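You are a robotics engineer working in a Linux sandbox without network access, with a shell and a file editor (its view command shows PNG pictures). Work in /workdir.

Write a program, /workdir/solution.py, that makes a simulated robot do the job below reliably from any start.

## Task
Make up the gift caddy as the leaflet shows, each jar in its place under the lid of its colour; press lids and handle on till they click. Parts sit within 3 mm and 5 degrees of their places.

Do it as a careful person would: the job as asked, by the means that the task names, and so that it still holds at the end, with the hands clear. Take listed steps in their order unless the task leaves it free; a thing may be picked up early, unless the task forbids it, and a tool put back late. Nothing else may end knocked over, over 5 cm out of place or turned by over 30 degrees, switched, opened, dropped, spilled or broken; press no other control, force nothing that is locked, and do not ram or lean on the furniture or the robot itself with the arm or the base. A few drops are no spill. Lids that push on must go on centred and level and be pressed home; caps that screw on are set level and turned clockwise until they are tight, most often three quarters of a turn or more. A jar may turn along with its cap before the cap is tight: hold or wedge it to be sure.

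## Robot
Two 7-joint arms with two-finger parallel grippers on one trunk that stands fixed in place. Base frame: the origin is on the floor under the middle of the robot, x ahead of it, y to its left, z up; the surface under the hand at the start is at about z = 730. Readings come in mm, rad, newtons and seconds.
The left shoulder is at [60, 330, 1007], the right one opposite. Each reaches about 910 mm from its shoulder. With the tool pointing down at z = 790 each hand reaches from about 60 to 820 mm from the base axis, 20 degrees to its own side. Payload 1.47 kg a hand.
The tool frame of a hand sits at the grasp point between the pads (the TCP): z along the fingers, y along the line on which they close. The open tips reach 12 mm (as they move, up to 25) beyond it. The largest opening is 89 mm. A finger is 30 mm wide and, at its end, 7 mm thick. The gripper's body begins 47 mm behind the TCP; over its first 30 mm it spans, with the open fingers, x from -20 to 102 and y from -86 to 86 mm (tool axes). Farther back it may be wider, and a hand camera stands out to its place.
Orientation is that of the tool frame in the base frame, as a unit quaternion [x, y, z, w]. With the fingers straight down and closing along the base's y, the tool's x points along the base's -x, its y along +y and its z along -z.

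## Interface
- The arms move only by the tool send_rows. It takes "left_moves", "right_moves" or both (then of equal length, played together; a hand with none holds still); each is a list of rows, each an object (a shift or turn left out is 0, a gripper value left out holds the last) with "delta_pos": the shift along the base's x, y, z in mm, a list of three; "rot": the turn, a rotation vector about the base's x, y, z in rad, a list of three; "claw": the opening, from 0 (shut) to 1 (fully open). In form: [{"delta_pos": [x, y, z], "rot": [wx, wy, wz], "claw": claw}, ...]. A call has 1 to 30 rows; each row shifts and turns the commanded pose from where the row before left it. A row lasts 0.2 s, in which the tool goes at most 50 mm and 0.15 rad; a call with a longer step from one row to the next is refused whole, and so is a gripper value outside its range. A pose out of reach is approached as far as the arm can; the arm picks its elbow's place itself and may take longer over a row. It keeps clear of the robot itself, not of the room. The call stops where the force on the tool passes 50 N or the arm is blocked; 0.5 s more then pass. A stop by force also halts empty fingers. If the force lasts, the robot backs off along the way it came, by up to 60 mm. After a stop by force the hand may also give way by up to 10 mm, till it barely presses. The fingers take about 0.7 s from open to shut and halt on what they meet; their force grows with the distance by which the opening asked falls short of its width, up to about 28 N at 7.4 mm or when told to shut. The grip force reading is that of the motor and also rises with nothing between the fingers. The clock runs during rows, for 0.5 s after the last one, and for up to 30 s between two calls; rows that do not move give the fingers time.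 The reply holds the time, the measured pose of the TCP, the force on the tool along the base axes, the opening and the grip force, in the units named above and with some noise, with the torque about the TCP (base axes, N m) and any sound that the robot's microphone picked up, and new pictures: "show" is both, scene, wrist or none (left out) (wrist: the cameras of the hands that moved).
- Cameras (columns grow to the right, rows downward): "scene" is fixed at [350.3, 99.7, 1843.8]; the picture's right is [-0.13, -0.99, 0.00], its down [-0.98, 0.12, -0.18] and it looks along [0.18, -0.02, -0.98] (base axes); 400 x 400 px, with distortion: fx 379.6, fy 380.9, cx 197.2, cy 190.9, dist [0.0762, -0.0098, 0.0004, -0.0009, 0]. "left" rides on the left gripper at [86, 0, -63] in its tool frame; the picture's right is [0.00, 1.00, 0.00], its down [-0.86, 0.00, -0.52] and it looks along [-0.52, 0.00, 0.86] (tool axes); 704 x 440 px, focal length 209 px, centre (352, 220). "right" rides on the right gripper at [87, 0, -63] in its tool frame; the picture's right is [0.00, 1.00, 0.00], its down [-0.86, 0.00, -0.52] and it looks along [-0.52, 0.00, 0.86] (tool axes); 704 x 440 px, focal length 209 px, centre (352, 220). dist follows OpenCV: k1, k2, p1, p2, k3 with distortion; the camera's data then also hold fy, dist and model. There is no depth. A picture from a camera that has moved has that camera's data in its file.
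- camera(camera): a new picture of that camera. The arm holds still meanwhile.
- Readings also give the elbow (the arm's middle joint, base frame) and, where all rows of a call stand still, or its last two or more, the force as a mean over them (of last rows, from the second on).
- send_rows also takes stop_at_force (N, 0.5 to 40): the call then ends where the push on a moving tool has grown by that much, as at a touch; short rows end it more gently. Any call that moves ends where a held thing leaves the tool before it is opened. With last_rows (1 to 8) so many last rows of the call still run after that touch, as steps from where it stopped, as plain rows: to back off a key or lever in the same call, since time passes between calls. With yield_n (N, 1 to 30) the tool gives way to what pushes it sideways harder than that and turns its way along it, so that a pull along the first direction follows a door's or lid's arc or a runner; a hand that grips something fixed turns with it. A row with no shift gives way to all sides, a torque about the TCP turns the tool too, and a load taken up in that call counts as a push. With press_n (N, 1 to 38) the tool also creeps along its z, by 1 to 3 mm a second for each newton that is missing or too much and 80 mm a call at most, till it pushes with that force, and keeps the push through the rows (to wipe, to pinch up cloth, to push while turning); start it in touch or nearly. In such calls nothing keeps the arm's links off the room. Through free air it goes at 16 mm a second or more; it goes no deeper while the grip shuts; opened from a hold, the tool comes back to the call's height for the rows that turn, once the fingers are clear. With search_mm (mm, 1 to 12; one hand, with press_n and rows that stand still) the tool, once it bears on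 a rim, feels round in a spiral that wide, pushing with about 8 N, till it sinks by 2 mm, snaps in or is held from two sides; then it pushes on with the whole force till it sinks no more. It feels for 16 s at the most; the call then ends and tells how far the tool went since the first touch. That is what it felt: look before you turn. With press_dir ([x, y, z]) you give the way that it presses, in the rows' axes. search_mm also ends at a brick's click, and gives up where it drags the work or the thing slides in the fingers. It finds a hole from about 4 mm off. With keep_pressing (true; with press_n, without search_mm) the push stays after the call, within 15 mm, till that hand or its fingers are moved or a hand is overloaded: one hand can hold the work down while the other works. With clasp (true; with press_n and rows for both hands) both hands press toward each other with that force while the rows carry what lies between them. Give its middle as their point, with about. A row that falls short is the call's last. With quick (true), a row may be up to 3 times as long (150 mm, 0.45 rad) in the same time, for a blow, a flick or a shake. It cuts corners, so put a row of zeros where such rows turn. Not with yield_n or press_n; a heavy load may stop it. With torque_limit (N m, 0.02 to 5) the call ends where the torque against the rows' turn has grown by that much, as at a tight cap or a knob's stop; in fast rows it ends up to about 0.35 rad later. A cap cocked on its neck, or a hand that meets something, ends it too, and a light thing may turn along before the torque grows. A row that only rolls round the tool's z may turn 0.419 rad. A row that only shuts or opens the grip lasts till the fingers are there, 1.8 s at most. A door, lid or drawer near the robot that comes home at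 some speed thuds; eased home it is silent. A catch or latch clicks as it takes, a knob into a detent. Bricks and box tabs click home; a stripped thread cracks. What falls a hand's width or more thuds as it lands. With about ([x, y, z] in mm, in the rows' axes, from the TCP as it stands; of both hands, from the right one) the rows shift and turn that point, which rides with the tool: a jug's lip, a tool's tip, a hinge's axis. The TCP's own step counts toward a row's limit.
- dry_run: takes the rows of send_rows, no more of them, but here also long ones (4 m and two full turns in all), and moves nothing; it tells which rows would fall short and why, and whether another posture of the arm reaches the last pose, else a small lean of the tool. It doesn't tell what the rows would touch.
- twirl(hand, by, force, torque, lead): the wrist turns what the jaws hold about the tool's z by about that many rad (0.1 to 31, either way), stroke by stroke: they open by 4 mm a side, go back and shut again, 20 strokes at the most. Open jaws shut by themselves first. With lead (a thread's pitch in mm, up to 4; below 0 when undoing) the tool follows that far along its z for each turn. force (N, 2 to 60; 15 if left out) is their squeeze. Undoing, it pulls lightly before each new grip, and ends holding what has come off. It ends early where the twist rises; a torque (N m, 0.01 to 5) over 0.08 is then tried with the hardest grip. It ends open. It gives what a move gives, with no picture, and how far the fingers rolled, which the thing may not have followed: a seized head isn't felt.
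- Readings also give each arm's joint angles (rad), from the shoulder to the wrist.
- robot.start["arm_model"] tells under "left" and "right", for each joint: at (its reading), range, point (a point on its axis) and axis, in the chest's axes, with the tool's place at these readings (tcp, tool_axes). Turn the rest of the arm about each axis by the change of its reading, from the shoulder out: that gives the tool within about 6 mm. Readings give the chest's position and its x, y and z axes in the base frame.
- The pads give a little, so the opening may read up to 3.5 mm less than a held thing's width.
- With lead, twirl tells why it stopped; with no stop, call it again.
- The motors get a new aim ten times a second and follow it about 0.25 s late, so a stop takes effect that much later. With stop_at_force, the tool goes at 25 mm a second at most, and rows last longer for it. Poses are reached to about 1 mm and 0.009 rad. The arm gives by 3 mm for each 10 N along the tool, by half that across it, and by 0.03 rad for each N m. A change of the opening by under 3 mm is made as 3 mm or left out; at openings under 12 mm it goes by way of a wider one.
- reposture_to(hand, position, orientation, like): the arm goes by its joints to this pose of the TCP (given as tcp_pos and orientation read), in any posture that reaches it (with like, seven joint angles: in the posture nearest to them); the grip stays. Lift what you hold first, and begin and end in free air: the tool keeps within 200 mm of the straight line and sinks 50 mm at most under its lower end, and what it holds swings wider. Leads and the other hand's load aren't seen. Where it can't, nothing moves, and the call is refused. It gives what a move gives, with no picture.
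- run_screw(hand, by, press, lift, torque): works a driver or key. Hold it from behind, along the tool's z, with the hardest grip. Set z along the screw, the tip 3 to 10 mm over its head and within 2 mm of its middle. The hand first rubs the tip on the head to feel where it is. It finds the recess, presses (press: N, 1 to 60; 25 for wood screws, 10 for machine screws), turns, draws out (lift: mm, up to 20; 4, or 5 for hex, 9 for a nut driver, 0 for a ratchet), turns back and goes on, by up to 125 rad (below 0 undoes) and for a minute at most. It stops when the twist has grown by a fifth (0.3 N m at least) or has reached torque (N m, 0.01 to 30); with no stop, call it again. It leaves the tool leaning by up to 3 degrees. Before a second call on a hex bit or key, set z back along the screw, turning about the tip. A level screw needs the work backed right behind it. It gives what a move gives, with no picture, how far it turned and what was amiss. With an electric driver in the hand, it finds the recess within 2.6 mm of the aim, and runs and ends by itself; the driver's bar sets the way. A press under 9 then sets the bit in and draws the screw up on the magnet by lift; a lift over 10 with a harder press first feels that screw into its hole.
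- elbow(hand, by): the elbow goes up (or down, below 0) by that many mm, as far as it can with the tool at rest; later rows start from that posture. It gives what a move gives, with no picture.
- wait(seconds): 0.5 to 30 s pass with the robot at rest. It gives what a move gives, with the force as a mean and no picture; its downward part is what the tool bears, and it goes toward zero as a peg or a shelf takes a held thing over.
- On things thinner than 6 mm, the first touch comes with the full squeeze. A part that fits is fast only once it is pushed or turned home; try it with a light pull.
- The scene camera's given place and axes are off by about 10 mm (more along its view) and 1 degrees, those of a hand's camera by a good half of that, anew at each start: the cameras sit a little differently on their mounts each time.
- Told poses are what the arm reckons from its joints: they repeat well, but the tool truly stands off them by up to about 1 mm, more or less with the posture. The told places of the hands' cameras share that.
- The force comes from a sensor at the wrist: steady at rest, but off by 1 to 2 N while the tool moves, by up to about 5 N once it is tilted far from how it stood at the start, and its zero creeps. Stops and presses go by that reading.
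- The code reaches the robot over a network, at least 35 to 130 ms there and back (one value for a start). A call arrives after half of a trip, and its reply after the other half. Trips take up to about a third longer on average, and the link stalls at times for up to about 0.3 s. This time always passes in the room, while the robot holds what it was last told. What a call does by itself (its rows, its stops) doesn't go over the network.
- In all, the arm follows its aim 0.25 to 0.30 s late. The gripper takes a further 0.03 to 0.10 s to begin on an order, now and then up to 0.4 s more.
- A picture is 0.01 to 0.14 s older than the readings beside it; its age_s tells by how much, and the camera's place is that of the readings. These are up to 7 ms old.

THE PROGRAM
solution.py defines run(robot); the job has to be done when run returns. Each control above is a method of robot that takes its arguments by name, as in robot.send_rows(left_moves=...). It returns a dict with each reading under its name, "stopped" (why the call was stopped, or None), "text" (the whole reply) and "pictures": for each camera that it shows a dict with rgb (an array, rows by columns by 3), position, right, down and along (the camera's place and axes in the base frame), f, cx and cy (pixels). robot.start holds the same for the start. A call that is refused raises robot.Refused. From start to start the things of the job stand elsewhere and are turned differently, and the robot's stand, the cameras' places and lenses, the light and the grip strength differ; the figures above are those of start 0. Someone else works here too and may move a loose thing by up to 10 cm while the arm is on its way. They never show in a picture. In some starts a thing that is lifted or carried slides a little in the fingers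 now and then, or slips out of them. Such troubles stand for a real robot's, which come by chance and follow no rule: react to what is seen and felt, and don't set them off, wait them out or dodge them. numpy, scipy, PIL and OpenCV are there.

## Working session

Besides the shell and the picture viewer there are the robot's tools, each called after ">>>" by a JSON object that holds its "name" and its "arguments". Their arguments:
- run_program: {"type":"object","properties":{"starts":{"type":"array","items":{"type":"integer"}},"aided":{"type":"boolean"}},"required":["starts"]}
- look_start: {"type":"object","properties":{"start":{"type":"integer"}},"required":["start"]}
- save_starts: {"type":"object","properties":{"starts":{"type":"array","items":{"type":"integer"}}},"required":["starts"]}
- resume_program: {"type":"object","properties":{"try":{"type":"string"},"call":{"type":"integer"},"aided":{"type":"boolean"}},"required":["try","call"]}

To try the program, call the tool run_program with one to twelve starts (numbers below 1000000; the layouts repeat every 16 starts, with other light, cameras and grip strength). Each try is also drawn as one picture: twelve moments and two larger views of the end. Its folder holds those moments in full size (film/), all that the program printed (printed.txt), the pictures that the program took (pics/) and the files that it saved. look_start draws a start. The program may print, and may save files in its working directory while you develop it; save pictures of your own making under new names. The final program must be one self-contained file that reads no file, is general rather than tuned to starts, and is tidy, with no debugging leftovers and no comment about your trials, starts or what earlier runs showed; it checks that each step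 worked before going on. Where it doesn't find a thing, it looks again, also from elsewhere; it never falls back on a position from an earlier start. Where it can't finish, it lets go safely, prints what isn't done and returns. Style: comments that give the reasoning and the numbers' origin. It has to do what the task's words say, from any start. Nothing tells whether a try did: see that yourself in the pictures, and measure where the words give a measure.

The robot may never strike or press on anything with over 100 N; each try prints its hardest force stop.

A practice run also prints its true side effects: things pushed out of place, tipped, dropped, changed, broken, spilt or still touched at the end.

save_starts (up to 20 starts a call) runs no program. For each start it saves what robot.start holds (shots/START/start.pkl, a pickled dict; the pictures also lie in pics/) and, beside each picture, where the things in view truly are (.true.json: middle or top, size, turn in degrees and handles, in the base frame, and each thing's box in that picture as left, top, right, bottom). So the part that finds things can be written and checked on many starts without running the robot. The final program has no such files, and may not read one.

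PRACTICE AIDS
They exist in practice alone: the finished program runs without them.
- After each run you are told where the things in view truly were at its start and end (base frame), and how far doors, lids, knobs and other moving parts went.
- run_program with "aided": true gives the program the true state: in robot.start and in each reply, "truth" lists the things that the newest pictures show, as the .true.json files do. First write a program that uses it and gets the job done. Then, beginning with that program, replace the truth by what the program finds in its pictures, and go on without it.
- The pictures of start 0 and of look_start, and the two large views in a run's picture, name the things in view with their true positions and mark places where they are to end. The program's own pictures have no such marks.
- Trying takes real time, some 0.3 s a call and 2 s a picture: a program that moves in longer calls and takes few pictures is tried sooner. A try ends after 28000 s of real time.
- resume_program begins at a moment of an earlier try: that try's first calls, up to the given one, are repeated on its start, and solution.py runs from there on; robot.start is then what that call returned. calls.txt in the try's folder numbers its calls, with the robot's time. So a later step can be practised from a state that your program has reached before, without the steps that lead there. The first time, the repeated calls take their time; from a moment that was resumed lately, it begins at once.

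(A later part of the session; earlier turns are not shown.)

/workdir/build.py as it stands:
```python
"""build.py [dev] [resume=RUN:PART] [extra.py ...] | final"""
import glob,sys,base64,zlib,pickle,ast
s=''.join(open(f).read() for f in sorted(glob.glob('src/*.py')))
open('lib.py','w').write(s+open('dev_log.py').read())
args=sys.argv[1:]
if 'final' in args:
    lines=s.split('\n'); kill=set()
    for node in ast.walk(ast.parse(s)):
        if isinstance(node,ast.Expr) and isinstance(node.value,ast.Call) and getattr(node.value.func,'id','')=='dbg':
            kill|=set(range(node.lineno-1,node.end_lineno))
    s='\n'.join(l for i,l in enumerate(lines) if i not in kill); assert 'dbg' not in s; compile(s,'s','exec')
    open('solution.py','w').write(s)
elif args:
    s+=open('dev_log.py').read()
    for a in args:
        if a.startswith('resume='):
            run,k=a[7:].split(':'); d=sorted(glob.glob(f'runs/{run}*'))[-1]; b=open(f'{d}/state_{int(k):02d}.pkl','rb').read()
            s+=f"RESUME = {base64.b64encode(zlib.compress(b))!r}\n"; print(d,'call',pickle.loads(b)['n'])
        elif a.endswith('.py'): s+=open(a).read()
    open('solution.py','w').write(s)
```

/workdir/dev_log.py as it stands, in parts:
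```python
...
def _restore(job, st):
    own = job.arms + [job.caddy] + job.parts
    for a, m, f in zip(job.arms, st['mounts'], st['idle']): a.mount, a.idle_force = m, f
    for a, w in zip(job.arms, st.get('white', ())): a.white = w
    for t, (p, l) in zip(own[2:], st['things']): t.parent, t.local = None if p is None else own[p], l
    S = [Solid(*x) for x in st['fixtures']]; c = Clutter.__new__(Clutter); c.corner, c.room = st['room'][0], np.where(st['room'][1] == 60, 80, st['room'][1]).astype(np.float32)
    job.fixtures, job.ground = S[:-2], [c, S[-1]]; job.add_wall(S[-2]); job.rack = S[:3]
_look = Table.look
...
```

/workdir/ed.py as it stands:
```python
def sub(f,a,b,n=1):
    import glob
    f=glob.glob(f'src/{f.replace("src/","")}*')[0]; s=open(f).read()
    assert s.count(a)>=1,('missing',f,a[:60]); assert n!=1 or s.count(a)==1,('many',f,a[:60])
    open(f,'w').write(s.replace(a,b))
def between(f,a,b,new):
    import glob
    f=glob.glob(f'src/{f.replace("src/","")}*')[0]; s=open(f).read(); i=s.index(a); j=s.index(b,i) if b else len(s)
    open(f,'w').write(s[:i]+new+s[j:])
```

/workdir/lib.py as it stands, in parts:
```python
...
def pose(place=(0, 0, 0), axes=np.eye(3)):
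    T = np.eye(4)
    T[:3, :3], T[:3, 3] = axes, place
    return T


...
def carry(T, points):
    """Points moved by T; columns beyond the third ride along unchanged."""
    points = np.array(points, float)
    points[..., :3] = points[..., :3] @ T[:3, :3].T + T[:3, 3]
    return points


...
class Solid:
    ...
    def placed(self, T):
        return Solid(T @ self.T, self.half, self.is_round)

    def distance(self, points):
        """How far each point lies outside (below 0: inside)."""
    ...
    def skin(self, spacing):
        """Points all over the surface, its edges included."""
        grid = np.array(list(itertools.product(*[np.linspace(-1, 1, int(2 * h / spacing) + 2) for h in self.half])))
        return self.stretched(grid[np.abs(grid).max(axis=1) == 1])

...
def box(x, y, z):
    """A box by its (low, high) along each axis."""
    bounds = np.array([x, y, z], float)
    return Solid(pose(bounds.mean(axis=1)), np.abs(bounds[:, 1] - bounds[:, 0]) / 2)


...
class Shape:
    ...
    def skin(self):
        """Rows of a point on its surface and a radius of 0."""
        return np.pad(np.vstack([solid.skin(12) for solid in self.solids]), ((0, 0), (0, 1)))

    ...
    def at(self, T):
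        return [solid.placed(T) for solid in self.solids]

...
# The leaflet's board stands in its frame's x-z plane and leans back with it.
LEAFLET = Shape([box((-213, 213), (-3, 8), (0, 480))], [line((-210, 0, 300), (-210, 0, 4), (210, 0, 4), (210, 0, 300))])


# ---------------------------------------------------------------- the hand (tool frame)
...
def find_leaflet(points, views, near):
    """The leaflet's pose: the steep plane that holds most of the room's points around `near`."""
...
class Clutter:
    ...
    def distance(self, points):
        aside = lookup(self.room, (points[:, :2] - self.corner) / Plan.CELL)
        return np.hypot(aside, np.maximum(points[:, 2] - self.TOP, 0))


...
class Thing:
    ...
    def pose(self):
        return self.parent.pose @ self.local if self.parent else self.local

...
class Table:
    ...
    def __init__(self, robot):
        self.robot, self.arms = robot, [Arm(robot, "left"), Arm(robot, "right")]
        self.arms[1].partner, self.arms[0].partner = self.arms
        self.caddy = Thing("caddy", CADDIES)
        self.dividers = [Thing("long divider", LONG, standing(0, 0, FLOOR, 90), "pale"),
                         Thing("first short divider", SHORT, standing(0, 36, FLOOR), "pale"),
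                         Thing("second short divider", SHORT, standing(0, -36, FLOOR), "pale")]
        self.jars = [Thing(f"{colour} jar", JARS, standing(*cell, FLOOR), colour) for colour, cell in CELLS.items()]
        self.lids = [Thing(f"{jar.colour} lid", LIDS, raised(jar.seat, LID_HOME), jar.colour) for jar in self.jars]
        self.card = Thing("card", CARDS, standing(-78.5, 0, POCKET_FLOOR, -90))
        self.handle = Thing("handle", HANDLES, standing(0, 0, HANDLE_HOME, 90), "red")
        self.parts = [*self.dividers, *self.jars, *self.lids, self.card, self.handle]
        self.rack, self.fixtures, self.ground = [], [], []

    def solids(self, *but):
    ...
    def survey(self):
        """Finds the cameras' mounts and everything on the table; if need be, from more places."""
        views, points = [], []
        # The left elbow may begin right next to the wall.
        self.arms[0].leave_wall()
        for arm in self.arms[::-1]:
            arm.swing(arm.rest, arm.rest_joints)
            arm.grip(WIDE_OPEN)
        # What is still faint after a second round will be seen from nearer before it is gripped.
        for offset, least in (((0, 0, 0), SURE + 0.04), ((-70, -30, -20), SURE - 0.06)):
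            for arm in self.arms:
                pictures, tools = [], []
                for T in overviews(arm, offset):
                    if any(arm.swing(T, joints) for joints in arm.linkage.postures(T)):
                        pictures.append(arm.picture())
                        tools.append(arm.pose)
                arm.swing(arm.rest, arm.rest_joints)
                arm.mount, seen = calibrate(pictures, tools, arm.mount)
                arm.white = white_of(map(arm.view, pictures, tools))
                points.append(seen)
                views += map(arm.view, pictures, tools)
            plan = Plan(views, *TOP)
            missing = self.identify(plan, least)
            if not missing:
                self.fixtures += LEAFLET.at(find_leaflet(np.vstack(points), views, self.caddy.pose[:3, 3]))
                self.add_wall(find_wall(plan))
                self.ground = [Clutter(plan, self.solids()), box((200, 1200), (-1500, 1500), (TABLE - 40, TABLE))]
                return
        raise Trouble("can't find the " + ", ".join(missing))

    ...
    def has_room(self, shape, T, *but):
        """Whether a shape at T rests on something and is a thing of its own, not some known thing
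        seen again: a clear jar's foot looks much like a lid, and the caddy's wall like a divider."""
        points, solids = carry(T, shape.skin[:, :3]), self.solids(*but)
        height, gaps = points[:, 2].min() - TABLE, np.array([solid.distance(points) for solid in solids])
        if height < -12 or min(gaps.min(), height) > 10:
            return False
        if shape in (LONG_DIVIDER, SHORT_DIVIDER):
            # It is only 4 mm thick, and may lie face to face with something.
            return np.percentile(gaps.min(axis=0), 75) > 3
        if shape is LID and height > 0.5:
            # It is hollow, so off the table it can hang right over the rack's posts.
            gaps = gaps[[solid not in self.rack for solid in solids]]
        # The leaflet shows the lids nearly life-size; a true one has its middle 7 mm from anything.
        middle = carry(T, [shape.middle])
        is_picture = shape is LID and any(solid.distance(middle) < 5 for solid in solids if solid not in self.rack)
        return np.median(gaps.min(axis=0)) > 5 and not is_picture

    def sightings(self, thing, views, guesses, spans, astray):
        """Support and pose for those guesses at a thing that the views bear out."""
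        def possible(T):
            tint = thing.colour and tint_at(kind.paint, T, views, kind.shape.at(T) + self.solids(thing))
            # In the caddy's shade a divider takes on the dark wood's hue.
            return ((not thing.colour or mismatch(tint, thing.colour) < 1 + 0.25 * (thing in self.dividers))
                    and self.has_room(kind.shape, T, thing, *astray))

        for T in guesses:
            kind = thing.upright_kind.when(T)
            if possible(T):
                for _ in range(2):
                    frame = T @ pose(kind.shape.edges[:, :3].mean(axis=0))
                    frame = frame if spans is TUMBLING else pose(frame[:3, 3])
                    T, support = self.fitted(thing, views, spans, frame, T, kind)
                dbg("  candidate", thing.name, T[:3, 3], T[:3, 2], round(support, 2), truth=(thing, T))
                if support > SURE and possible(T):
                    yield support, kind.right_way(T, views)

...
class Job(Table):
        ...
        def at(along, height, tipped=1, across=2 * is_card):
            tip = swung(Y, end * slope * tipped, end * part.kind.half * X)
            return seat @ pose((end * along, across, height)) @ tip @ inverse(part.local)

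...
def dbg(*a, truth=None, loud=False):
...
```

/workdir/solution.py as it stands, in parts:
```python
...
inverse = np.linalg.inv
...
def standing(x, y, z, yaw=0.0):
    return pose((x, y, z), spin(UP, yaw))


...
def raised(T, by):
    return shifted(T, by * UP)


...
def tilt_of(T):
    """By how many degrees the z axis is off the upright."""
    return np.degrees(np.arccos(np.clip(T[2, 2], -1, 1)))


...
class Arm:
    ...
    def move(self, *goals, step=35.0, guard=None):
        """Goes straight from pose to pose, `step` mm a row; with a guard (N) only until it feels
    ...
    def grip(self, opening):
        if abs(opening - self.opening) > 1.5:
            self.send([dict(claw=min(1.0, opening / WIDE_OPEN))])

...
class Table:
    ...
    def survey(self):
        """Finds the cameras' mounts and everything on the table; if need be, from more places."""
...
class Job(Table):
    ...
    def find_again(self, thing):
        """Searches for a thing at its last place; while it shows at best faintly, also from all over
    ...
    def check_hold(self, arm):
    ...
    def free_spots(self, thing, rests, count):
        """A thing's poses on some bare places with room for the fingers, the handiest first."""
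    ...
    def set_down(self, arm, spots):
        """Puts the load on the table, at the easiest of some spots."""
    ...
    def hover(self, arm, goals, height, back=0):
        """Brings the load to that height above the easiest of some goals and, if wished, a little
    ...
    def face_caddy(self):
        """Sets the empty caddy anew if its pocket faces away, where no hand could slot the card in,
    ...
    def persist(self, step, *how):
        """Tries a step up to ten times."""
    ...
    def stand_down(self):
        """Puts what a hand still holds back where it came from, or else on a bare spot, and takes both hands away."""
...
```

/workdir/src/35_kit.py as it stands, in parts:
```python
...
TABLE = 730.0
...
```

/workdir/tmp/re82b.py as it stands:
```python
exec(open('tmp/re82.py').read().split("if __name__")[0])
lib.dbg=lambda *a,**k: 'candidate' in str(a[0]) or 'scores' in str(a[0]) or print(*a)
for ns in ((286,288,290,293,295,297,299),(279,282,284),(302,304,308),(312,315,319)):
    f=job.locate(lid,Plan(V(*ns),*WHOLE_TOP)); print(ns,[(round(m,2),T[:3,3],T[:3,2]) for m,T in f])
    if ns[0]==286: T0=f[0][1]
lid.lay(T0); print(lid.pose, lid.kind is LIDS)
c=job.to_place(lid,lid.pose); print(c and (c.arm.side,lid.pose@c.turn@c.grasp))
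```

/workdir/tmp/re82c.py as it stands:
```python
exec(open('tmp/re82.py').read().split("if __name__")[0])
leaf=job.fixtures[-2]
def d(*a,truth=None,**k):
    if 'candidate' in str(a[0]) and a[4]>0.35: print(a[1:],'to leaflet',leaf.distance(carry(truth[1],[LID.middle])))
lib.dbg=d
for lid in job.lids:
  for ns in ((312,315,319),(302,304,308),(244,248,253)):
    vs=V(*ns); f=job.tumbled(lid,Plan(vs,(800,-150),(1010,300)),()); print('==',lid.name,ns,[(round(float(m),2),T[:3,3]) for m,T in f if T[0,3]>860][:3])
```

```bash
cd /workdir && cat > tmp/e7.py <<'EOF'
from ed import *
between('75','''        # The leaflet shows the lids nearly life-size''','''    def sightings(self''','''        return np.median(gaps.min(axis=0)) > 5

''')
sub('75','''        self.rack, self.fixtures, self.ground = [], [], []
''','''        self.fixtures, self.ground, self.rack, self.leaflet = [], [], [], None
''')
sub('75','''                self.fixtures += LEAFLET.at(find_leaflet(np.vstack(points), views, self.caddy.pose[:3, 3]))
''','''                self.leaflet = find_leaflet(np.vstack(points), views, self.caddy.pose[:3, 3])
                self.fixtures += LEAFLET.at(self.leaflet)
''')
sub('75','''        def possible(T):
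            tint =''','''        def possible(T):
            # The leaflet shows the lids nearly life-size; a fit to those reaches through its face.
            if BEHIND_LEAFLET.placed(self.leaflet).distance(carry(T, kind.shape.skin[:, :3])).min() < 0:
                return False
            tint =''')
sub('35','''(210, 0, 300))])
''','''(210, 0, 300))])
BEHIND_LEAFLET = box((-210, 210), (7, 100), (0, 480))
''')
EOF
PYTHONPATH=. python tmp/e7.py && sed -i 's/job.rack = S\[:3\]/job.rack = S[:3]; job.leaflet = S[-3].T @ inverse(LEAFLET.solids[0].T)/' dev_log.py && python build.py && python tmp/re82b.py | head -8; python tmp/re82c.py | grep "==" | grep -v "\[\]"; sed -n '/^def find_leaflet/,/^$/p' src/*.py
```

```text
  merits red lid [0.5, 0.56, 0.69, 0.69]
(286, 288, 290, 293, 295, 297, 299) [(np.float64(0.69), array([552.93,  -9.82, 736.71]), array([-0.01,  0.03,  1.  ]))]
  merits red lid [0.66, 0.67, 0.69, 0.7, 0.7]
(279, 282, 284) [(np.float64(0.7), array([551.96, -10.75, 739.67]), array([0.  , 0.06, 1.  ]))]
  merits red lid []
(302, 304, 308) []
  merits red lid [0.21, 0.34]
(312, 315, 319) [(np.float64(0.34), array([621.28,  55.49, 808.73]), array([-0.1 ,  0.17, -0.98]))]
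def find_leaflet(points, views, near):
    """The leaflet's pose: the steep plane that holds most of the room's points around `near`."""
    points = points[(points[:, 2] > TABLE + 35) & (np.linalg.norm(points[:, :2] - near[:2], axis=1) < 380)]
    a, b, c = points[np.random.default_rng(0).integers(len(points), size=(3, 400))]
    normals = unit(np.cross(b - a, c - a))
    close = np.abs(normals @ points.T - (normals * a).sum(axis=1, keepdims=True)) < 4
    steep = np.linalg.norm(normals[:, :2], axis=1) > 0.7
    points = points[close[np.argmax(close.sum(axis=1) * steep)]]
    middle = points.mean(axis=0)
    back = np.linalg.svd(points - middle, full_matrices=False)[2][2]
    back = back * np.sign(back[0])
    across = unit(np.cross(back, UP))
    rising = np.cross(across, back)
    foot = middle - rising * (middle[2] - TABLE) / rising[2]
    foot = foot + across * np.mean(np.percentile((points - foot) @ across, (2, 98)))
    return fit(LEAFLET, pose(foot, np.c_[across, back, rising]), views, dict(x=70))[0]
```

```bash
cd /workdir && sed -i 's/BEHIND_LEAFLET = box((-210, 210), (7, 100), (0, 480))/BEHIND_LEAFLET = box((-195, 195), (7, 100), (0, 480))     # less the few mm by which its pose may be off/' src/35_kit.py && diff -r old/src_040 src; cmp solution.py old/solution_039.py && echo "solution.py is still the tested version"
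cat > x_rack.py <<'EOF'

# ---- DEV ONLY: let lids fall over the empty rack, to practise the recovery
def _practice(job):
    job.survey(); job.face_caddy()
    for p in job.dividers:
        if not p.done: job.persist(job.install, p)
    rng = np.random.default_rng(int(abs(job.arms[0].mount[:3, 3].sum()) * 1e4))
    for lid in job.lids[:5]:
        try:
            job.persist(job.fetch, lid); arm = lid.parent
            at = (rng.choice([-1, 1]) * rng.uniform(15, 62), rng.uniform(-45, 40), 0)
            job.hover(arm, [standing(*carry(job.rack[0].T, at)[:2], TABLE + 16)], rng.uniform(40, 100))
            arm.grip(85); arm.move(raised(arm.pose, 30)); arm.opening = 0
            with contextlib.suppress(Trouble): job.check_hold(arm)
            arm.opening = 85
            job.find_again(lid)
            where = carry(inverse(job.rack[0].T), lid.pose[:3, 3]).round(); tilt = round(tilt_of(lid.pose))
            dbg('DROPPED', lid.name, np.round(at), where, tilt)
            job.persist(job.fetch, lid); arm = lid.parent
            job.set_down(arm, job.free_spots(lid, lid.kind.rests, 4))
            print('ok', lid.name, where, tilt); dbg('RESULT ok', lid.name)
        except (Trouble, job.robot.Refused) as e:
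            print('FAIL', lid.name, e); dbg('RESULT FAIL', lid.name, e); break
    job.stand_down()
Job.run = _practice
EOF
python build.py dev x_rack.py && python -c "import solution"
```

```text
diff -r old/src_040/35_kit.py src/35_kit.py
89a90
> BEHIND_LEAFLET = box((-195, 195), (7, 100), (0, 480))     # less the few mm by which its pose may be off
diff -r old/src_040/75_table.py src/75_table.py
50c50
<         self.fixtures, self.ground = [], []
---
>         self.fixtures, self.ground, self.rack, self.leaflet = [], [], [], None
88c88,89
<                 self.fixtures += LEAFLET.at(find_leaflet(np.vstack(points), views, self.caddy.pose[:3, 3]))
---
>                 self.leaflet = find_leaflet(np.vstack(points), views, self.caddy.pose[:3, 3])
>                 self.fixtures += LEAFLET.at(self.leaflet)
119c120,121
<         self.fixtures = RACK.at(rack) + HANDLE_STAND.at(self.handle.pose)
---
>         self.rack = RACK.at(rack)
>         self.fixtures = self.rack + HANDLE_STAND.at(self.handle.pose)
165,170c167,177
<         points = carry(T, shape.skin[:, :3])
<         gaps = np.min([solid.distance(points) for solid in self.solids(*but)], axis=0)
<         height = points[:, 2].min() - TABLE
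<         # A divider is only 4 mm thick, and may lie face to face with something.
<         apart = np.percentile(gaps, 75) > 3 if shape in (LONG_DIVIDER, SHORT_DIVIDER) else np.median(gaps) > 5
<         return apart and height > -12 and min(gaps.min(), height) < 10
---
>         points, solids = carry(T, shape.skin[:, :3]), self.solids(*but)
>         height, gaps = points[:, 2].min() - TABLE, np.array([solid.distance(points) for solid in solids])
>         if height < -12 or min(gaps.min(), height) > 10:
>             return False
>         if shape in (LONG_DIVIDER, SHORT_DIVIDER):
>             # It is only 4 mm thick, and may lie face to face with something.
>             return np.percentile(gaps.min(axis=0), 75) > 3
>         if shape is LID and height > 0.5:
>             # It is hollow, so off the table it can hang right over the rack's posts.
>             gaps = gaps[[solid not in self.rack for solid in solids]]
>         return np.median(gaps.min(axis=0)) > 5
174a182,184
>             # The leaflet shows the lids nearly life-size; a fit to those reaches through its face.
>             if BEHIND_LEAFLET.placed(self.leaflet).distance(carry(T, kind.shape.skin[:, :3])).min() < 0:
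>                 return False
solution.py is still the tested version
```

>>> {"name": "run_program", "arguments": {"starts": [0,3,5,8], "aided": true}}

```text
start 0: the program ran to its end; ended at 314 s after 135 calls; force stops 0; side effects: none; picture: runs/042_start0/film.png
truly, at the start (base frame, mm): gift caddy middle [716.0, 80.0, 753.0], turned -90.0 degrees; long divider middle [590.0, 80.0, 754.0], turned -90.0 degrees; short divider middle [510.0, 80.0, 754.0], turned -90.0 degrees; short divider middle [550.0, 80.0, 754.0], turned -90.0 degrees; red cracker jar middle [742.0, 268.0, 765.0], turned 173.0 degrees; yellow cracker jar middle [538.0, 293.0, 765.0], turned -156.0 degrees; green cracker jar middle [659.0, 391.0, 765.0], turned 43.0 degrees; pink cracker jar middle [633.0, 262.0, 765.0], turned 178.0 degrees; blue cracker jar middle [431.0, 234.0, 765.0], turned -166.0 degrees; orange cracker jar middle [491.0, 425.0, 765.0], turned -156.0 degrees; gift card middle [810.0, 325.0, 768.0], turned -90.0 degrees; red jar lid middle [449.0, -240.0, 737.0], turned -152.0 degrees; yellow jar lid middle [844.0, -209.0, 737.0], turned 31.0 degrees; green jar lid middle [594.0, -104.0, 737.0], turned -96.0 degrees; pink jar lid middle [408.0, -28.0, 737.0], turned 45.0 degrees; blue jar lid middle [723.0, -121.0, 737.0], turned -73.0 degrees
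truly, at the end (base frame, mm): gift caddy middle [713.0, 81.0, 753.0], turned -90.0 degrees; long divider middle [717.0, 81.0, 756.0], turned -90.0 degrees; short divider middle [717.0, 45.0, 756.0], turned 0.0 degrees; short divider middle [717.0, 117.0, 756.0], turned 0.0 degrees; red cracker jar middle [742.0, 268.0, 765.0], turned 173.0 degrees; yellow cracker jar middle [538.0, 293.0, 765.0], turned -156.0 degrees; green cracker jar middle [659.0, 391.0, 765.0], turned 43.0 degrees; pink cracker jar middle [633.0, 262.0, 765.0], turned 178.0 degrees; blue cracker jar middle [431.0, 234.0, 765.0], turned -166.0 degrees; orange cracker jar middle [491.0, 425.0, 765.0], turned -156.0 degrees; gift card middle [810.0, 325.0, 768.0], turned -90.0 degrees; red jar lid middle [579.0, 91.0, 741.0], turned -152.0 degrees; yellow jar lid middle [844.0, -209.0, 737.0], turned 31.0 degrees; green jar lid middle [594.0, -104.0, 737.0], turned -96.0 degrees; pink jar lid middle [408.0, -28.0, 737.0], turned 45.0 degrees; blue jar lid middle [491.0, -90.0, 737.0], turned -58.0 degrees
FAIL red lid no hand can set the red lid upright
135 t314 cpu 56

start 3: the program ran to its end; ended at 1163 s after 449 calls; force stops 0; side effects: none; picture: runs/042_start3/film.png
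truly, at the start (base frame, mm): gift caddy middle [713.0, 96.0, 753.0], turned -91.0 degrees; long divider middle [590.0, 80.0, 754.0], turned -90.0 degrees; short divider middle [510.0, 80.0, 754.0], turned -90.0 degrees; short divider middle [550.0, 80.0, 754.0], turned -90.0 degrees; red cracker jar middle [891.0, 326.0, 765.0], turned 104.0 degrees; yellow cracker jar middle [447.0, 117.0, 765.0], turned -30.0 degrees; green cracker jar middle [578.0, 252.0, 765.0], turned -165.0 degrees; pink cracker jar middle [475.0, 241.0, 765.0], turned -175.0 degrees; blue cracker jar middle [713.0, 400.0, 765.0], turned -92.0 degrees; orange cracker jar middle [486.0, 381.0, 765.0], turned -46.0 degrees; gift card middle [810.0, 325.0, 768.0], turned -90.0 degrees; red jar lid middle [353.0, -148.0, 737.0], turned 5.0 degrees; yellow jar lid middle [455.0, -99.0, 737.0], turned -161.0 degrees; green jar lid middle [428.0, 24.0, 737.0], turned -127.0 degrees; pink jar lid middle [640.0, -353.0, 737.0], turned -21.0 degrees; blue jar lid middle [614.0, -119.0, 737.0], turned -86.0 degrees
truly, at the end (base frame, mm): gift caddy middle [710.0, 100.0, 753.0], turned -91.0 degrees; long divider middle [714.0, 99.0, 756.0], turned -92.0 degrees; short divider middle [713.0, 64.0, 756.0], turned 179.0 degrees; short divider middle [715.0, 136.0, 756.0], turned -2.0 degrees; red cracker jar middle [891.0, 326.0, 765.0], turned 104.0 degrees; yellow cracker jar middle [447.0, 117.0, 765.0], turned -30.0 degrees; green cracker jar middle [579.0, 256.0, 765.0], turned -169.0 degrees; pink cracker jar middle [475.0, 241.0, 765.0], turned -175.0 degrees; blue cracker jar middle [713.0, 400.0, 765.0], turned -92.0 degrees; gift card middle [810.0, 325.0, 768.0], turned -90.0 degrees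; red jar lid middle [610.0, 360.0, 737.0], turned -83.0 degrees; yellow jar lid middle [515.0, -91.0, 737.0], turned 132.0 degrees; green jar lid middle [431.0, -30.0, 737.0], turned -92.0 degrees; pink jar lid middle [401.0, -120.0, 737.0], turned 106.0 degrees; blue jar lid middle [609.0, -90.0, 737.0], turned -148.0 degrees; orange jar lid middle [536.0, -215.0, 737.0], turned 68.0 degrees
ok red lid [-116.   10.   12.] 180
Trying again: the yellow lid has been moved.
ok yellow lid [ 57.  12.  14.] 33
ok green lid [-41.  43.   3.] 2
ok pink lid [ 25. -46.   9.] 12
ok blue lid [ 29.  31.  11.] 16
449 t1163 cpu 300

start 5: the program ran to its end; ended at 807 s after 307 calls; force stops 0; side effects: caddy lid blue is still touched; picture: runs/042_start5/film.png
truly, at the start (base frame, mm): gift caddy middle [716.0, 76.0, 753.0], turned -89.0 degrees; long divider middle [590.0, 80.0, 754.0], turned -90.0 degrees; short divider middle [510.0, 80.0, 754.0], turned -90.0 degrees; short divider middle [550.0, 80.0, 754.0], turned -90.0 degrees; red cracker jar middle [858.0, 431.0, 765.0], turned -74.0 degrees; yellow cracker jar middle [725.0, 421.0, 765.0], turned -144.0 degrees; green cracker jar middle [386.0, 355.0, 765.0], turned -164.0 degrees; pink cracker jar middle [629.0, 298.0, 765.0], turned -15.0 degrees; blue cracker jar middle [539.0, 262.0, 765.0], turned 118.0 degrees; orange cracker jar middle [520.0, 437.0, 765.0], turned -63.0 degrees; gift card middle [810.0, 325.0, 768.0], turned -90.0 degrees; red jar lid middle [408.0, -163.0, 737.0], turned -160.0 degrees; yellow jar lid middle [433.0, 27.0, 737.0], turned 90.0 degrees; green jar lid middle [694.0, -107.0, 737.0], turned 178.0 degrees; pink jar lid middle [592.0, -122.0,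 737.0], turned -103.0 degrees; blue jar lid middle [874.0, -142.0, 737.0], turned 26.0 degrees
truly, at the end (base frame, mm): gift caddy middle [714.0, 79.0, 753.0], turned -89.0 degrees; long divider middle [719.0, 79.0, 756.0], turned -89.0 degrees; short divider middle [720.0, 43.0, 756.0], turned 1.0 degrees; short divider middle [719.0, 114.0, 756.0], turned 0.0 degrees; red cracker jar middle [858.0, 431.0, 765.0], turned -74.0 degrees; yellow cracker jar middle [725.0, 421.0, 765.0], turned -144.0 degrees; green cracker jar middle [386.0, 355.0, 765.0], turned -164.0 degrees; pink cracker jar middle [629.0, 298.0, 765.0], turned -15.0 degrees; blue cracker jar middle [539.0, 262.0, 765.0], turned 118.0 degrees; orange cracker jar middle [520.0, 437.0, 765.0], turned -63.0 degrees; gift card middle [810.0, 325.0, 768.0], turned -90.0 degrees; red jar lid middle [400.0, 150.0, 737.0], turned -125.0 degrees; green jar lid middle [430.0, 60.0, 737.0], turned 144.0 degrees; pink jar lid middle [490.0, -90.0, 737.0], turned -79.0 degrees; blue jar lid middle [875.0, -142.0, 737.0], turned 26.0 degrees; orange jar lid middle [703.0, -202.0, 737.0], turned 99.0 degrees
ok red lid [ 15.  27.  23.] 168
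ok yellow lid [-71.  20.  10.] 22
ok green lid [-61. -45.   7.] 14
ok pink lid [123. -44.  -2.] 0
FAIL blue lid the blue lid can't be brought to its place
307 t777 cpu 715

start 8: the program ran to its end; ended at 904 s after 359 calls; force stops 0; side effects: none; picture: runs/042_start8/film.png
truly, at the start (base frame, mm): gift caddy middle [734.0, 100.0, 753.0], turned -92.0 degrees; long divider middle [590.0, 80.0, 754.0], turned -90.0 degrees; short divider middle [510.0, 80.0, 754.0], turned -90.0 degrees; short divider middle [550.0, 80.0, 754.0], turned -90.0 degrees; red cracker jar middle [889.0, 402.0, 765.0], turned -137.0 degrees; yellow cracker jar middle [399.0, 158.0, 765.0], turned 164.0 degrees; green cracker jar middle [631.0, 436.0, 765.0], turned -26.0 degrees; pink cracker jar middle [572.0, 254.0, 765.0], turned 169.0 degrees; blue cracker jar middle [461.0, 344.0, 765.0], turned 160.0 degrees; orange cracker jar middle [680.0, 310.0, 765.0], turned -126.0 degrees; gift card middle [810.0, 325.0, 768.0], turned -90.0 degrees; red jar lid middle [517.0, -90.0, 737.0], turned 31.0 degrees; yellow jar lid middle [636.0, -184.0, 737.0], turned -102.0 degrees; green jar lid middle [721.0, -169.0, 737.0], turned 91.0 degrees; pink jar lid middle [395.0, 27.0, 737.0], turned -55.0 degrees; blue jar lid middle [817.0, -145.0, 737.0], turned 59.0 degrees
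truly, at the end (base frame, mm): gift caddy middle [732.0, 101.0, 753.0], turned -92.0 degrees; long divider middle [736.0, 101.0, 756.0], turned -92.0 degrees; short divider middle [735.0, 66.0, 756.0], turned -2.0 degrees; short divider middle [738.0, 137.0, 756.0], turned -3.0 degrees; red cracker jar middle [889.0, 402.0, 765.0], turned -137.0 degrees; yellow cracker jar middle [399.0, 158.0, 765.0], turned 164.0 degrees; green cracker jar middle [631.0, 436.0, 765.0], turned -26.0 degrees; pink cracker jar middle [430.0, 62.0, 765.0], turned 154.0 degrees; blue cracker jar middle [461.0, 344.0, 765.0], turned 160.0 degrees; orange cracker jar middle [399.0, 270.0, 765.0], turned -126.0 degrees; gift card middle [810.0, 325.0, 768.0], turned -90.0 degrees; red jar lid middle [491.0, 210.0, 737.0], turned -69.0 degrees; yellow jar lid middle [460.0, -60.0, 737.0], turned -67.0 degrees; green jar lid middle [580.0, -57.0, 737.0], turned 88.0 degrees; pink jar lid middle [401.0, -150.0, 737.0], turned -71.0 degrees; blue jar lid middle [583.0, 331.0, 737.0], turned 125.0 degrees
ok red lid [ 27.  37.   6.] 12
Trying again: the yellow lid has been moved.
ok yellow lid [-24.   1.   6.] 11
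ok green lid [-58.  48.  -2.] 0
Trying again: the pink lid has been moved.
ok pink lid [-192.   41.   12.] 180
ok blue lid [ 12. -20.  -0.] 3
359 t904 cpu 228
```

```bash
cd /workdir; echo "--- start 0"; grep -v -E "candidate|scores|cost" runs/042_start0/dbg.txt | tail -n 22 | cut -c1-170; echo "--- start 5"; grep -v -E "candidate|scores" runs/042_start5/dbg.txt | tail -n 14 | cut -c1-170; sed -n '/^def drawn_in/,$p' src/80_planning.py
```

```text
--- start 0
 86   200   fit caddy: 0.74 [-0.   0.1  0. ] [ 0.  0.  0.]  ERR [ 0.7 -0.   0. ]
 88   205   entered True [  2.4   0.2  39.6] [-0.2 -0.1  0.1]
 89   206   flush [-1.6  0.7 38.9] [ 2.4 -0.2  0.8] False
 90   210   level [-1.  -0.5 32.5] [ 0.  -0.3 -0.1] False
 91   213   lowered [ 0.6 -1.  -0.4] [ 0.5 -0.3  0.8] False
 95   218   fit caddy: 0.66 [-1.6 -0.8  0. ] [ 0.   0.  -0.4]  ERR [ 0.   0.2  0. ]
 95   218   fit second short divider: 0.78 [ 0.7  0.3 -0.6] [ 0.3 -0.1 -0. ]  ERR [ 0.8  0.5 -0.6]
100   228   fit red lid: 0.88 [-0.8  1.2  0. ] [ 0.  0.  0.]  ERR [-0.4  0.5  0. ]
102   232   gripped 57.3 [-0.3 -0.  -0.2] [-0.4 -0.2  0.3]
105   238 find again red lid
112   254   merits red lid [0.64, 0.64, 0.65, 0.65, 0.65]  ERR [ 0.7  0.5 -0.7]
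122   282   merits red lid [0.67]  ERR [ 229.9 -101.1   -4. ]
122   282 found red lid 180 [809. -10. 744.]  ERR [ 229.9 -101.1   -4. ]
122   282 DROPPED red lid [ 25.  28.   0.] [  90.  259.   12.] 180
122   282 aside blue lid
126   295   fit blue lid: 0.82 [-0.4  0.3  0. ] [ 0.  0.  0.]  ERR [ 0.6 -0.6  0. ]
128   300   gripped 57.9 [-0.7  0.   0.8] [ 0.7  0.1  2.2]
130   306   lowered [ 0.4 -0.2  0.2] [-0.6 -0.4  2.8] False
133   309   fit blue lid: 0.83 [ 0.7  0.5  0. ] [ 0.  0. -0.]  ERR [ 0.1  0.3  0. ]
133   309 TROUBLE no hand can set the red lid upright
133   309 RESULT FAIL red lid no hand can set the red lid upright
135   314 cpu 56
--- start 5
288   710   merits pink lid [0.69]  ERR [-0.3 -0.5  0. ]
288   710 found pink lid 0 [506. -44. 730.]  ERR [-0.3 -0.5  0. ]
288   710 DROPPED pink lid [ 61. -34.   0.] [123. -44.  -2.] 0
288   710 pink lid: left cost 6.3 tilt 0 x 0 yaw -30 -> -15 [ 0.7  0.6  0.   1.8 -0.   0.8  0.2]
292   721   fit pink lid: 0.68 [ 0.2  0.4  0. ] [ 0.  0.  0.]  ERR [-0.2 -0.1  0. ]
294   726   gripped 57.6 [ 0.2  0.   0. ] [ 0.2  0.1 -0.3]
296   731   lowered [ 0.4 -0.5 -0.1] [ 0.1  0.2  0.3] True
299   734   fit pink lid: 0.55 [ 0.   0.2  0. ] [ 0.  0. -0.]  ERR [ 0.4 -0.3  0. ]
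299   734 RESULT ok pink lid
299   734 blue lid: right cost 16.7 tilt 53 x -13 yaw 15 -> 30 [ 0.2  1.1  0.1  1.2  0.3 -0.2 -0.4]
303   742   fit blue lid: 0.91 [-0.  -0.1  0. ] [ 0.  0.  0.]  ERR [-0.1 -0.6  0. ]
305   746   gripped 56.8 [-0.4  0.   0.5] [-0.3  0.   0.7]
305   746 RESULT FAIL blue lid the blue lid can't be brought to its place
307   777 cpu 715
def drawn_in(arm, T, by=0):
    """T, drawn toward the table's front middle by some mm, or as far as the arm's reach demands."""
    inward = unit(np.r_[300 - T[0, 3], -T[1, 3], 0])
    return shifted(T, inward * max(by, 1.3 * (arm.linkage.stretch(T) + 2 - arm.FARTHEST)))


def straight(arm, joints, *poses):
    """The joints every 25 mm on a straight way from pose to pose; None if the arm can't follow."""
    way = [joints]
    for A, B in zip(poses, poses[1:]):
        for share in np.linspace(0, 1, steps_between(A, B, 25) + 1)[1:]:
            way.append(arm.linkage.follow(way[-1], between(A, B, share)))
            if way[-1] is None:
                return None
    return way


@dataclasses.dataclass
class Way:
    up: list                # the poses up to where the hand crosses over
    down: list              # the poses from where it has crossed
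    joints: np.ndarray      # the arm's joints when it has crossed
    swings: bool            # whether it crosses by the joints rather than in a straight line
    then: list              # the poses to which it can go on


def route(arm, joints, start, goal, skin, obstacles, swings, then=(), like=None):
    """The lowest clear way from start to goal that goes up, across and down, and from which the arm
    can go straight on to some further poses; None if there is none. A swing by the joints gets more
    room, since its way is less exactly known, and must keep a load upright; it ends in a posture
    like the given joints, else in one of the usual ones."""
    margin = 22 if swings else 9

    def tools(way):
        return [arm.linkage.forward(q)[0] for q in way]

    def gap(way):
        return min(clearance(carry(T, skin), obstacles) for T in tools(way))

    def room(way):
        return min(clearance(arm.links(q), obstacles) for q in way)

    def crossings(q, A, B):
        if not swings:
            yield straight(arm, q, A, B)
            return
        for end in arm.linkage.postures(B) if like is None else (straight(arm, like, goal, B) or [])[-1:]:
            way = list(np.linspace(q, end, int(np.abs(end - q).max() / 0.04) + 2))
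            if not arm.load or all(T[2, :3] @ start[2, :3] > 0.93 for T in tools(way)):
                yield way

    for inset, rise in itertools.product((0, 60, 130), (0, 15, 30, 50, 75, 100, 130, 165, 200, 240)):
        level = min(start[2, 3], goal[2, 3]) + rise
        up, down = ([raised(T, min(RISE, height)), drawn_in(arm, raised(T, height), inset)]
                    for T in (start, goal) for height in [max(0, level - T[2, 3])])
        if min(clearance(carry(T, skin), obstacles) for T in (up[1], down[1])) < margin:
            continue
        lifting = straight(arm, joints, start, up[0])
        rising = lifting and straight(arm, lifting[-1], *up)
        for crossing in crossings(rising[-1], up[1], down[1]) if rising else ():
            sinking = crossing and gap(crossing) > margin - 2 and straight(arm, crossing[-1], down[1], down[0])
            ending = sinking and straight(arm, sinking[-1], down[0], goal, *then)
            if (ending and gap(rising[1:] + sinking) > 0
                    and room(lifting + rising + crossing + sinking + ending) > min(0, room([joints]) - 2)):
                return Way(up, [down[1], down[0], goal], crossing[-1], swings, then)
    return None


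@dataclasses.dataclass
class Choice:
    """How to take a thing."""
    arm: Arm
    kind: Kind
    grasp: np.ndarray       # the tool's pose in the thing's frame ...
    turn: np.ndarray        # ... after this turn of the thing, which leaves it the same
    joints: np.ndarray      # the posture in which the arm comes above it
    goal: np.ndarray        # the pose that it can then be brought to


def outlook(target, bearing, slope, distance):
    """The tool's pose from which its camera sees the target along a bearing, at `slope` degrees
    from straight down. The target then shows in the upper half of the picture, clear of the fingers."""
    ray, axes = tool_axes(bearing, slope)[:, 2], tool_axes(bearing, slope + 8)
    return pose(target - distance * ray - axes @ CAMERA_AT, axes)


def outlooks(arm, target, aside):
    """Poses for a look at a target, the best first: steeply from the front, or flatly from some
    degrees aside, which shows heights."""
    return [outlook(target, arm.bearing(target) + aside * share, slope, distance)
            for share in (1, 0.5) for slope in ((35, 25, 15) if aside else (15, 28, 40)) for distance in (290, 350)]
```

```bash
cd /workdir && ls src && wc -l src/* && cat build.py && cat ed.py && ls old | tail -20
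```

```text
10_geometry.py
20_kinematics.py
30_solids.py
35_kit.py
40_hand.py
50_vision.py
55_calibration.py
60_search.py
62_reading.py
65_things.py
70_arm.py
75_table.py
80_planning.py
90_job.py
   104 src/10_geometry.py
    74 src/20_kinematics.py
   157 src/30_solids.py
    90 src/35_kit.py
    62 src/40_hand.py
   157 src/50_vision.py
    71 src/55_calibration.py
    64 src/60_search.py
   184 src/62_reading.py
   159 src/65_things.py
   163 src/70_arm.py
   275 src/75_table.py
   139 src/80_planning.py
   702 src/90_job.py
  2401 total
"""build.py [dev] [resume=RUN:PART] [extra.py ...] | final"""
import glob,sys,base64,zlib,pickle,ast
s=''.join(open(f).read() for f in sorted(glob.glob('src/*.py')))
open('lib.py','w').write(s+open('dev_log.py').read())
args=sys.argv[1:]
if 'final' in args:
    lines=s.split('\n'); kill=set()
    for node in ast.walk(ast.parse(s)):
        if isinstance(node,ast.Expr) and isinstance(node.value,ast.Call) and getattr(node.value.func,'id','')=='dbg':
            kill|=set(range(node.lineno-1,node.end_lineno))
    s='\n'.join(l for i,l in enumerate(lines) if i not in kill); assert 'dbg' not in s; compile(s,'s','exec')
    open('solution.py','w').write(s)
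elif args:
    s+=open('dev_log.py').read()
    for a in args:
        if a.startswith('resume='):
            run,k=a[7:].split(':'); d=sorted(glob.glob(f'runs/{run}*'))[-1]; b=open(f'{d}/state_{int(k):02d}.pkl','rb').read()
            s+=f"RESUME = {base64.b64encode(zlib.compress(b))!r}\n"; print(d,'call',pickle.loads(b)['n'])
        elif a.endswith('.py'): s+=open(a).read()
    open('solution.py','w').write(s)
def sub(f,a,b,n=1):
    import glob
    f=glob.glob(f'src/{f.replace("src/","")}*')[0]; s=open(f).read()
    assert s.count(a)>=1,('missing',f,a[:60]); assert n!=1 or s.count(a)==1,('many',f,a[:60])
    open(f,'w').write(s.replace(a,b))
def between(f,a,b,new):
    import glob
    f=glob.glob(f'src/{f.replace("src/","")}*')[0]; s=open(f).read(); i=s.index(a); j=s.index(b,i) if b else len(s)
    open(f,'w').write(s[:i]+new+s[j:])
am.py
base.py
solution_038.py
solution_039.py
solution_v2.py
src_021
src_025
src_027
src_028
src_031
src_038
src_040
t_ctrl.py
```

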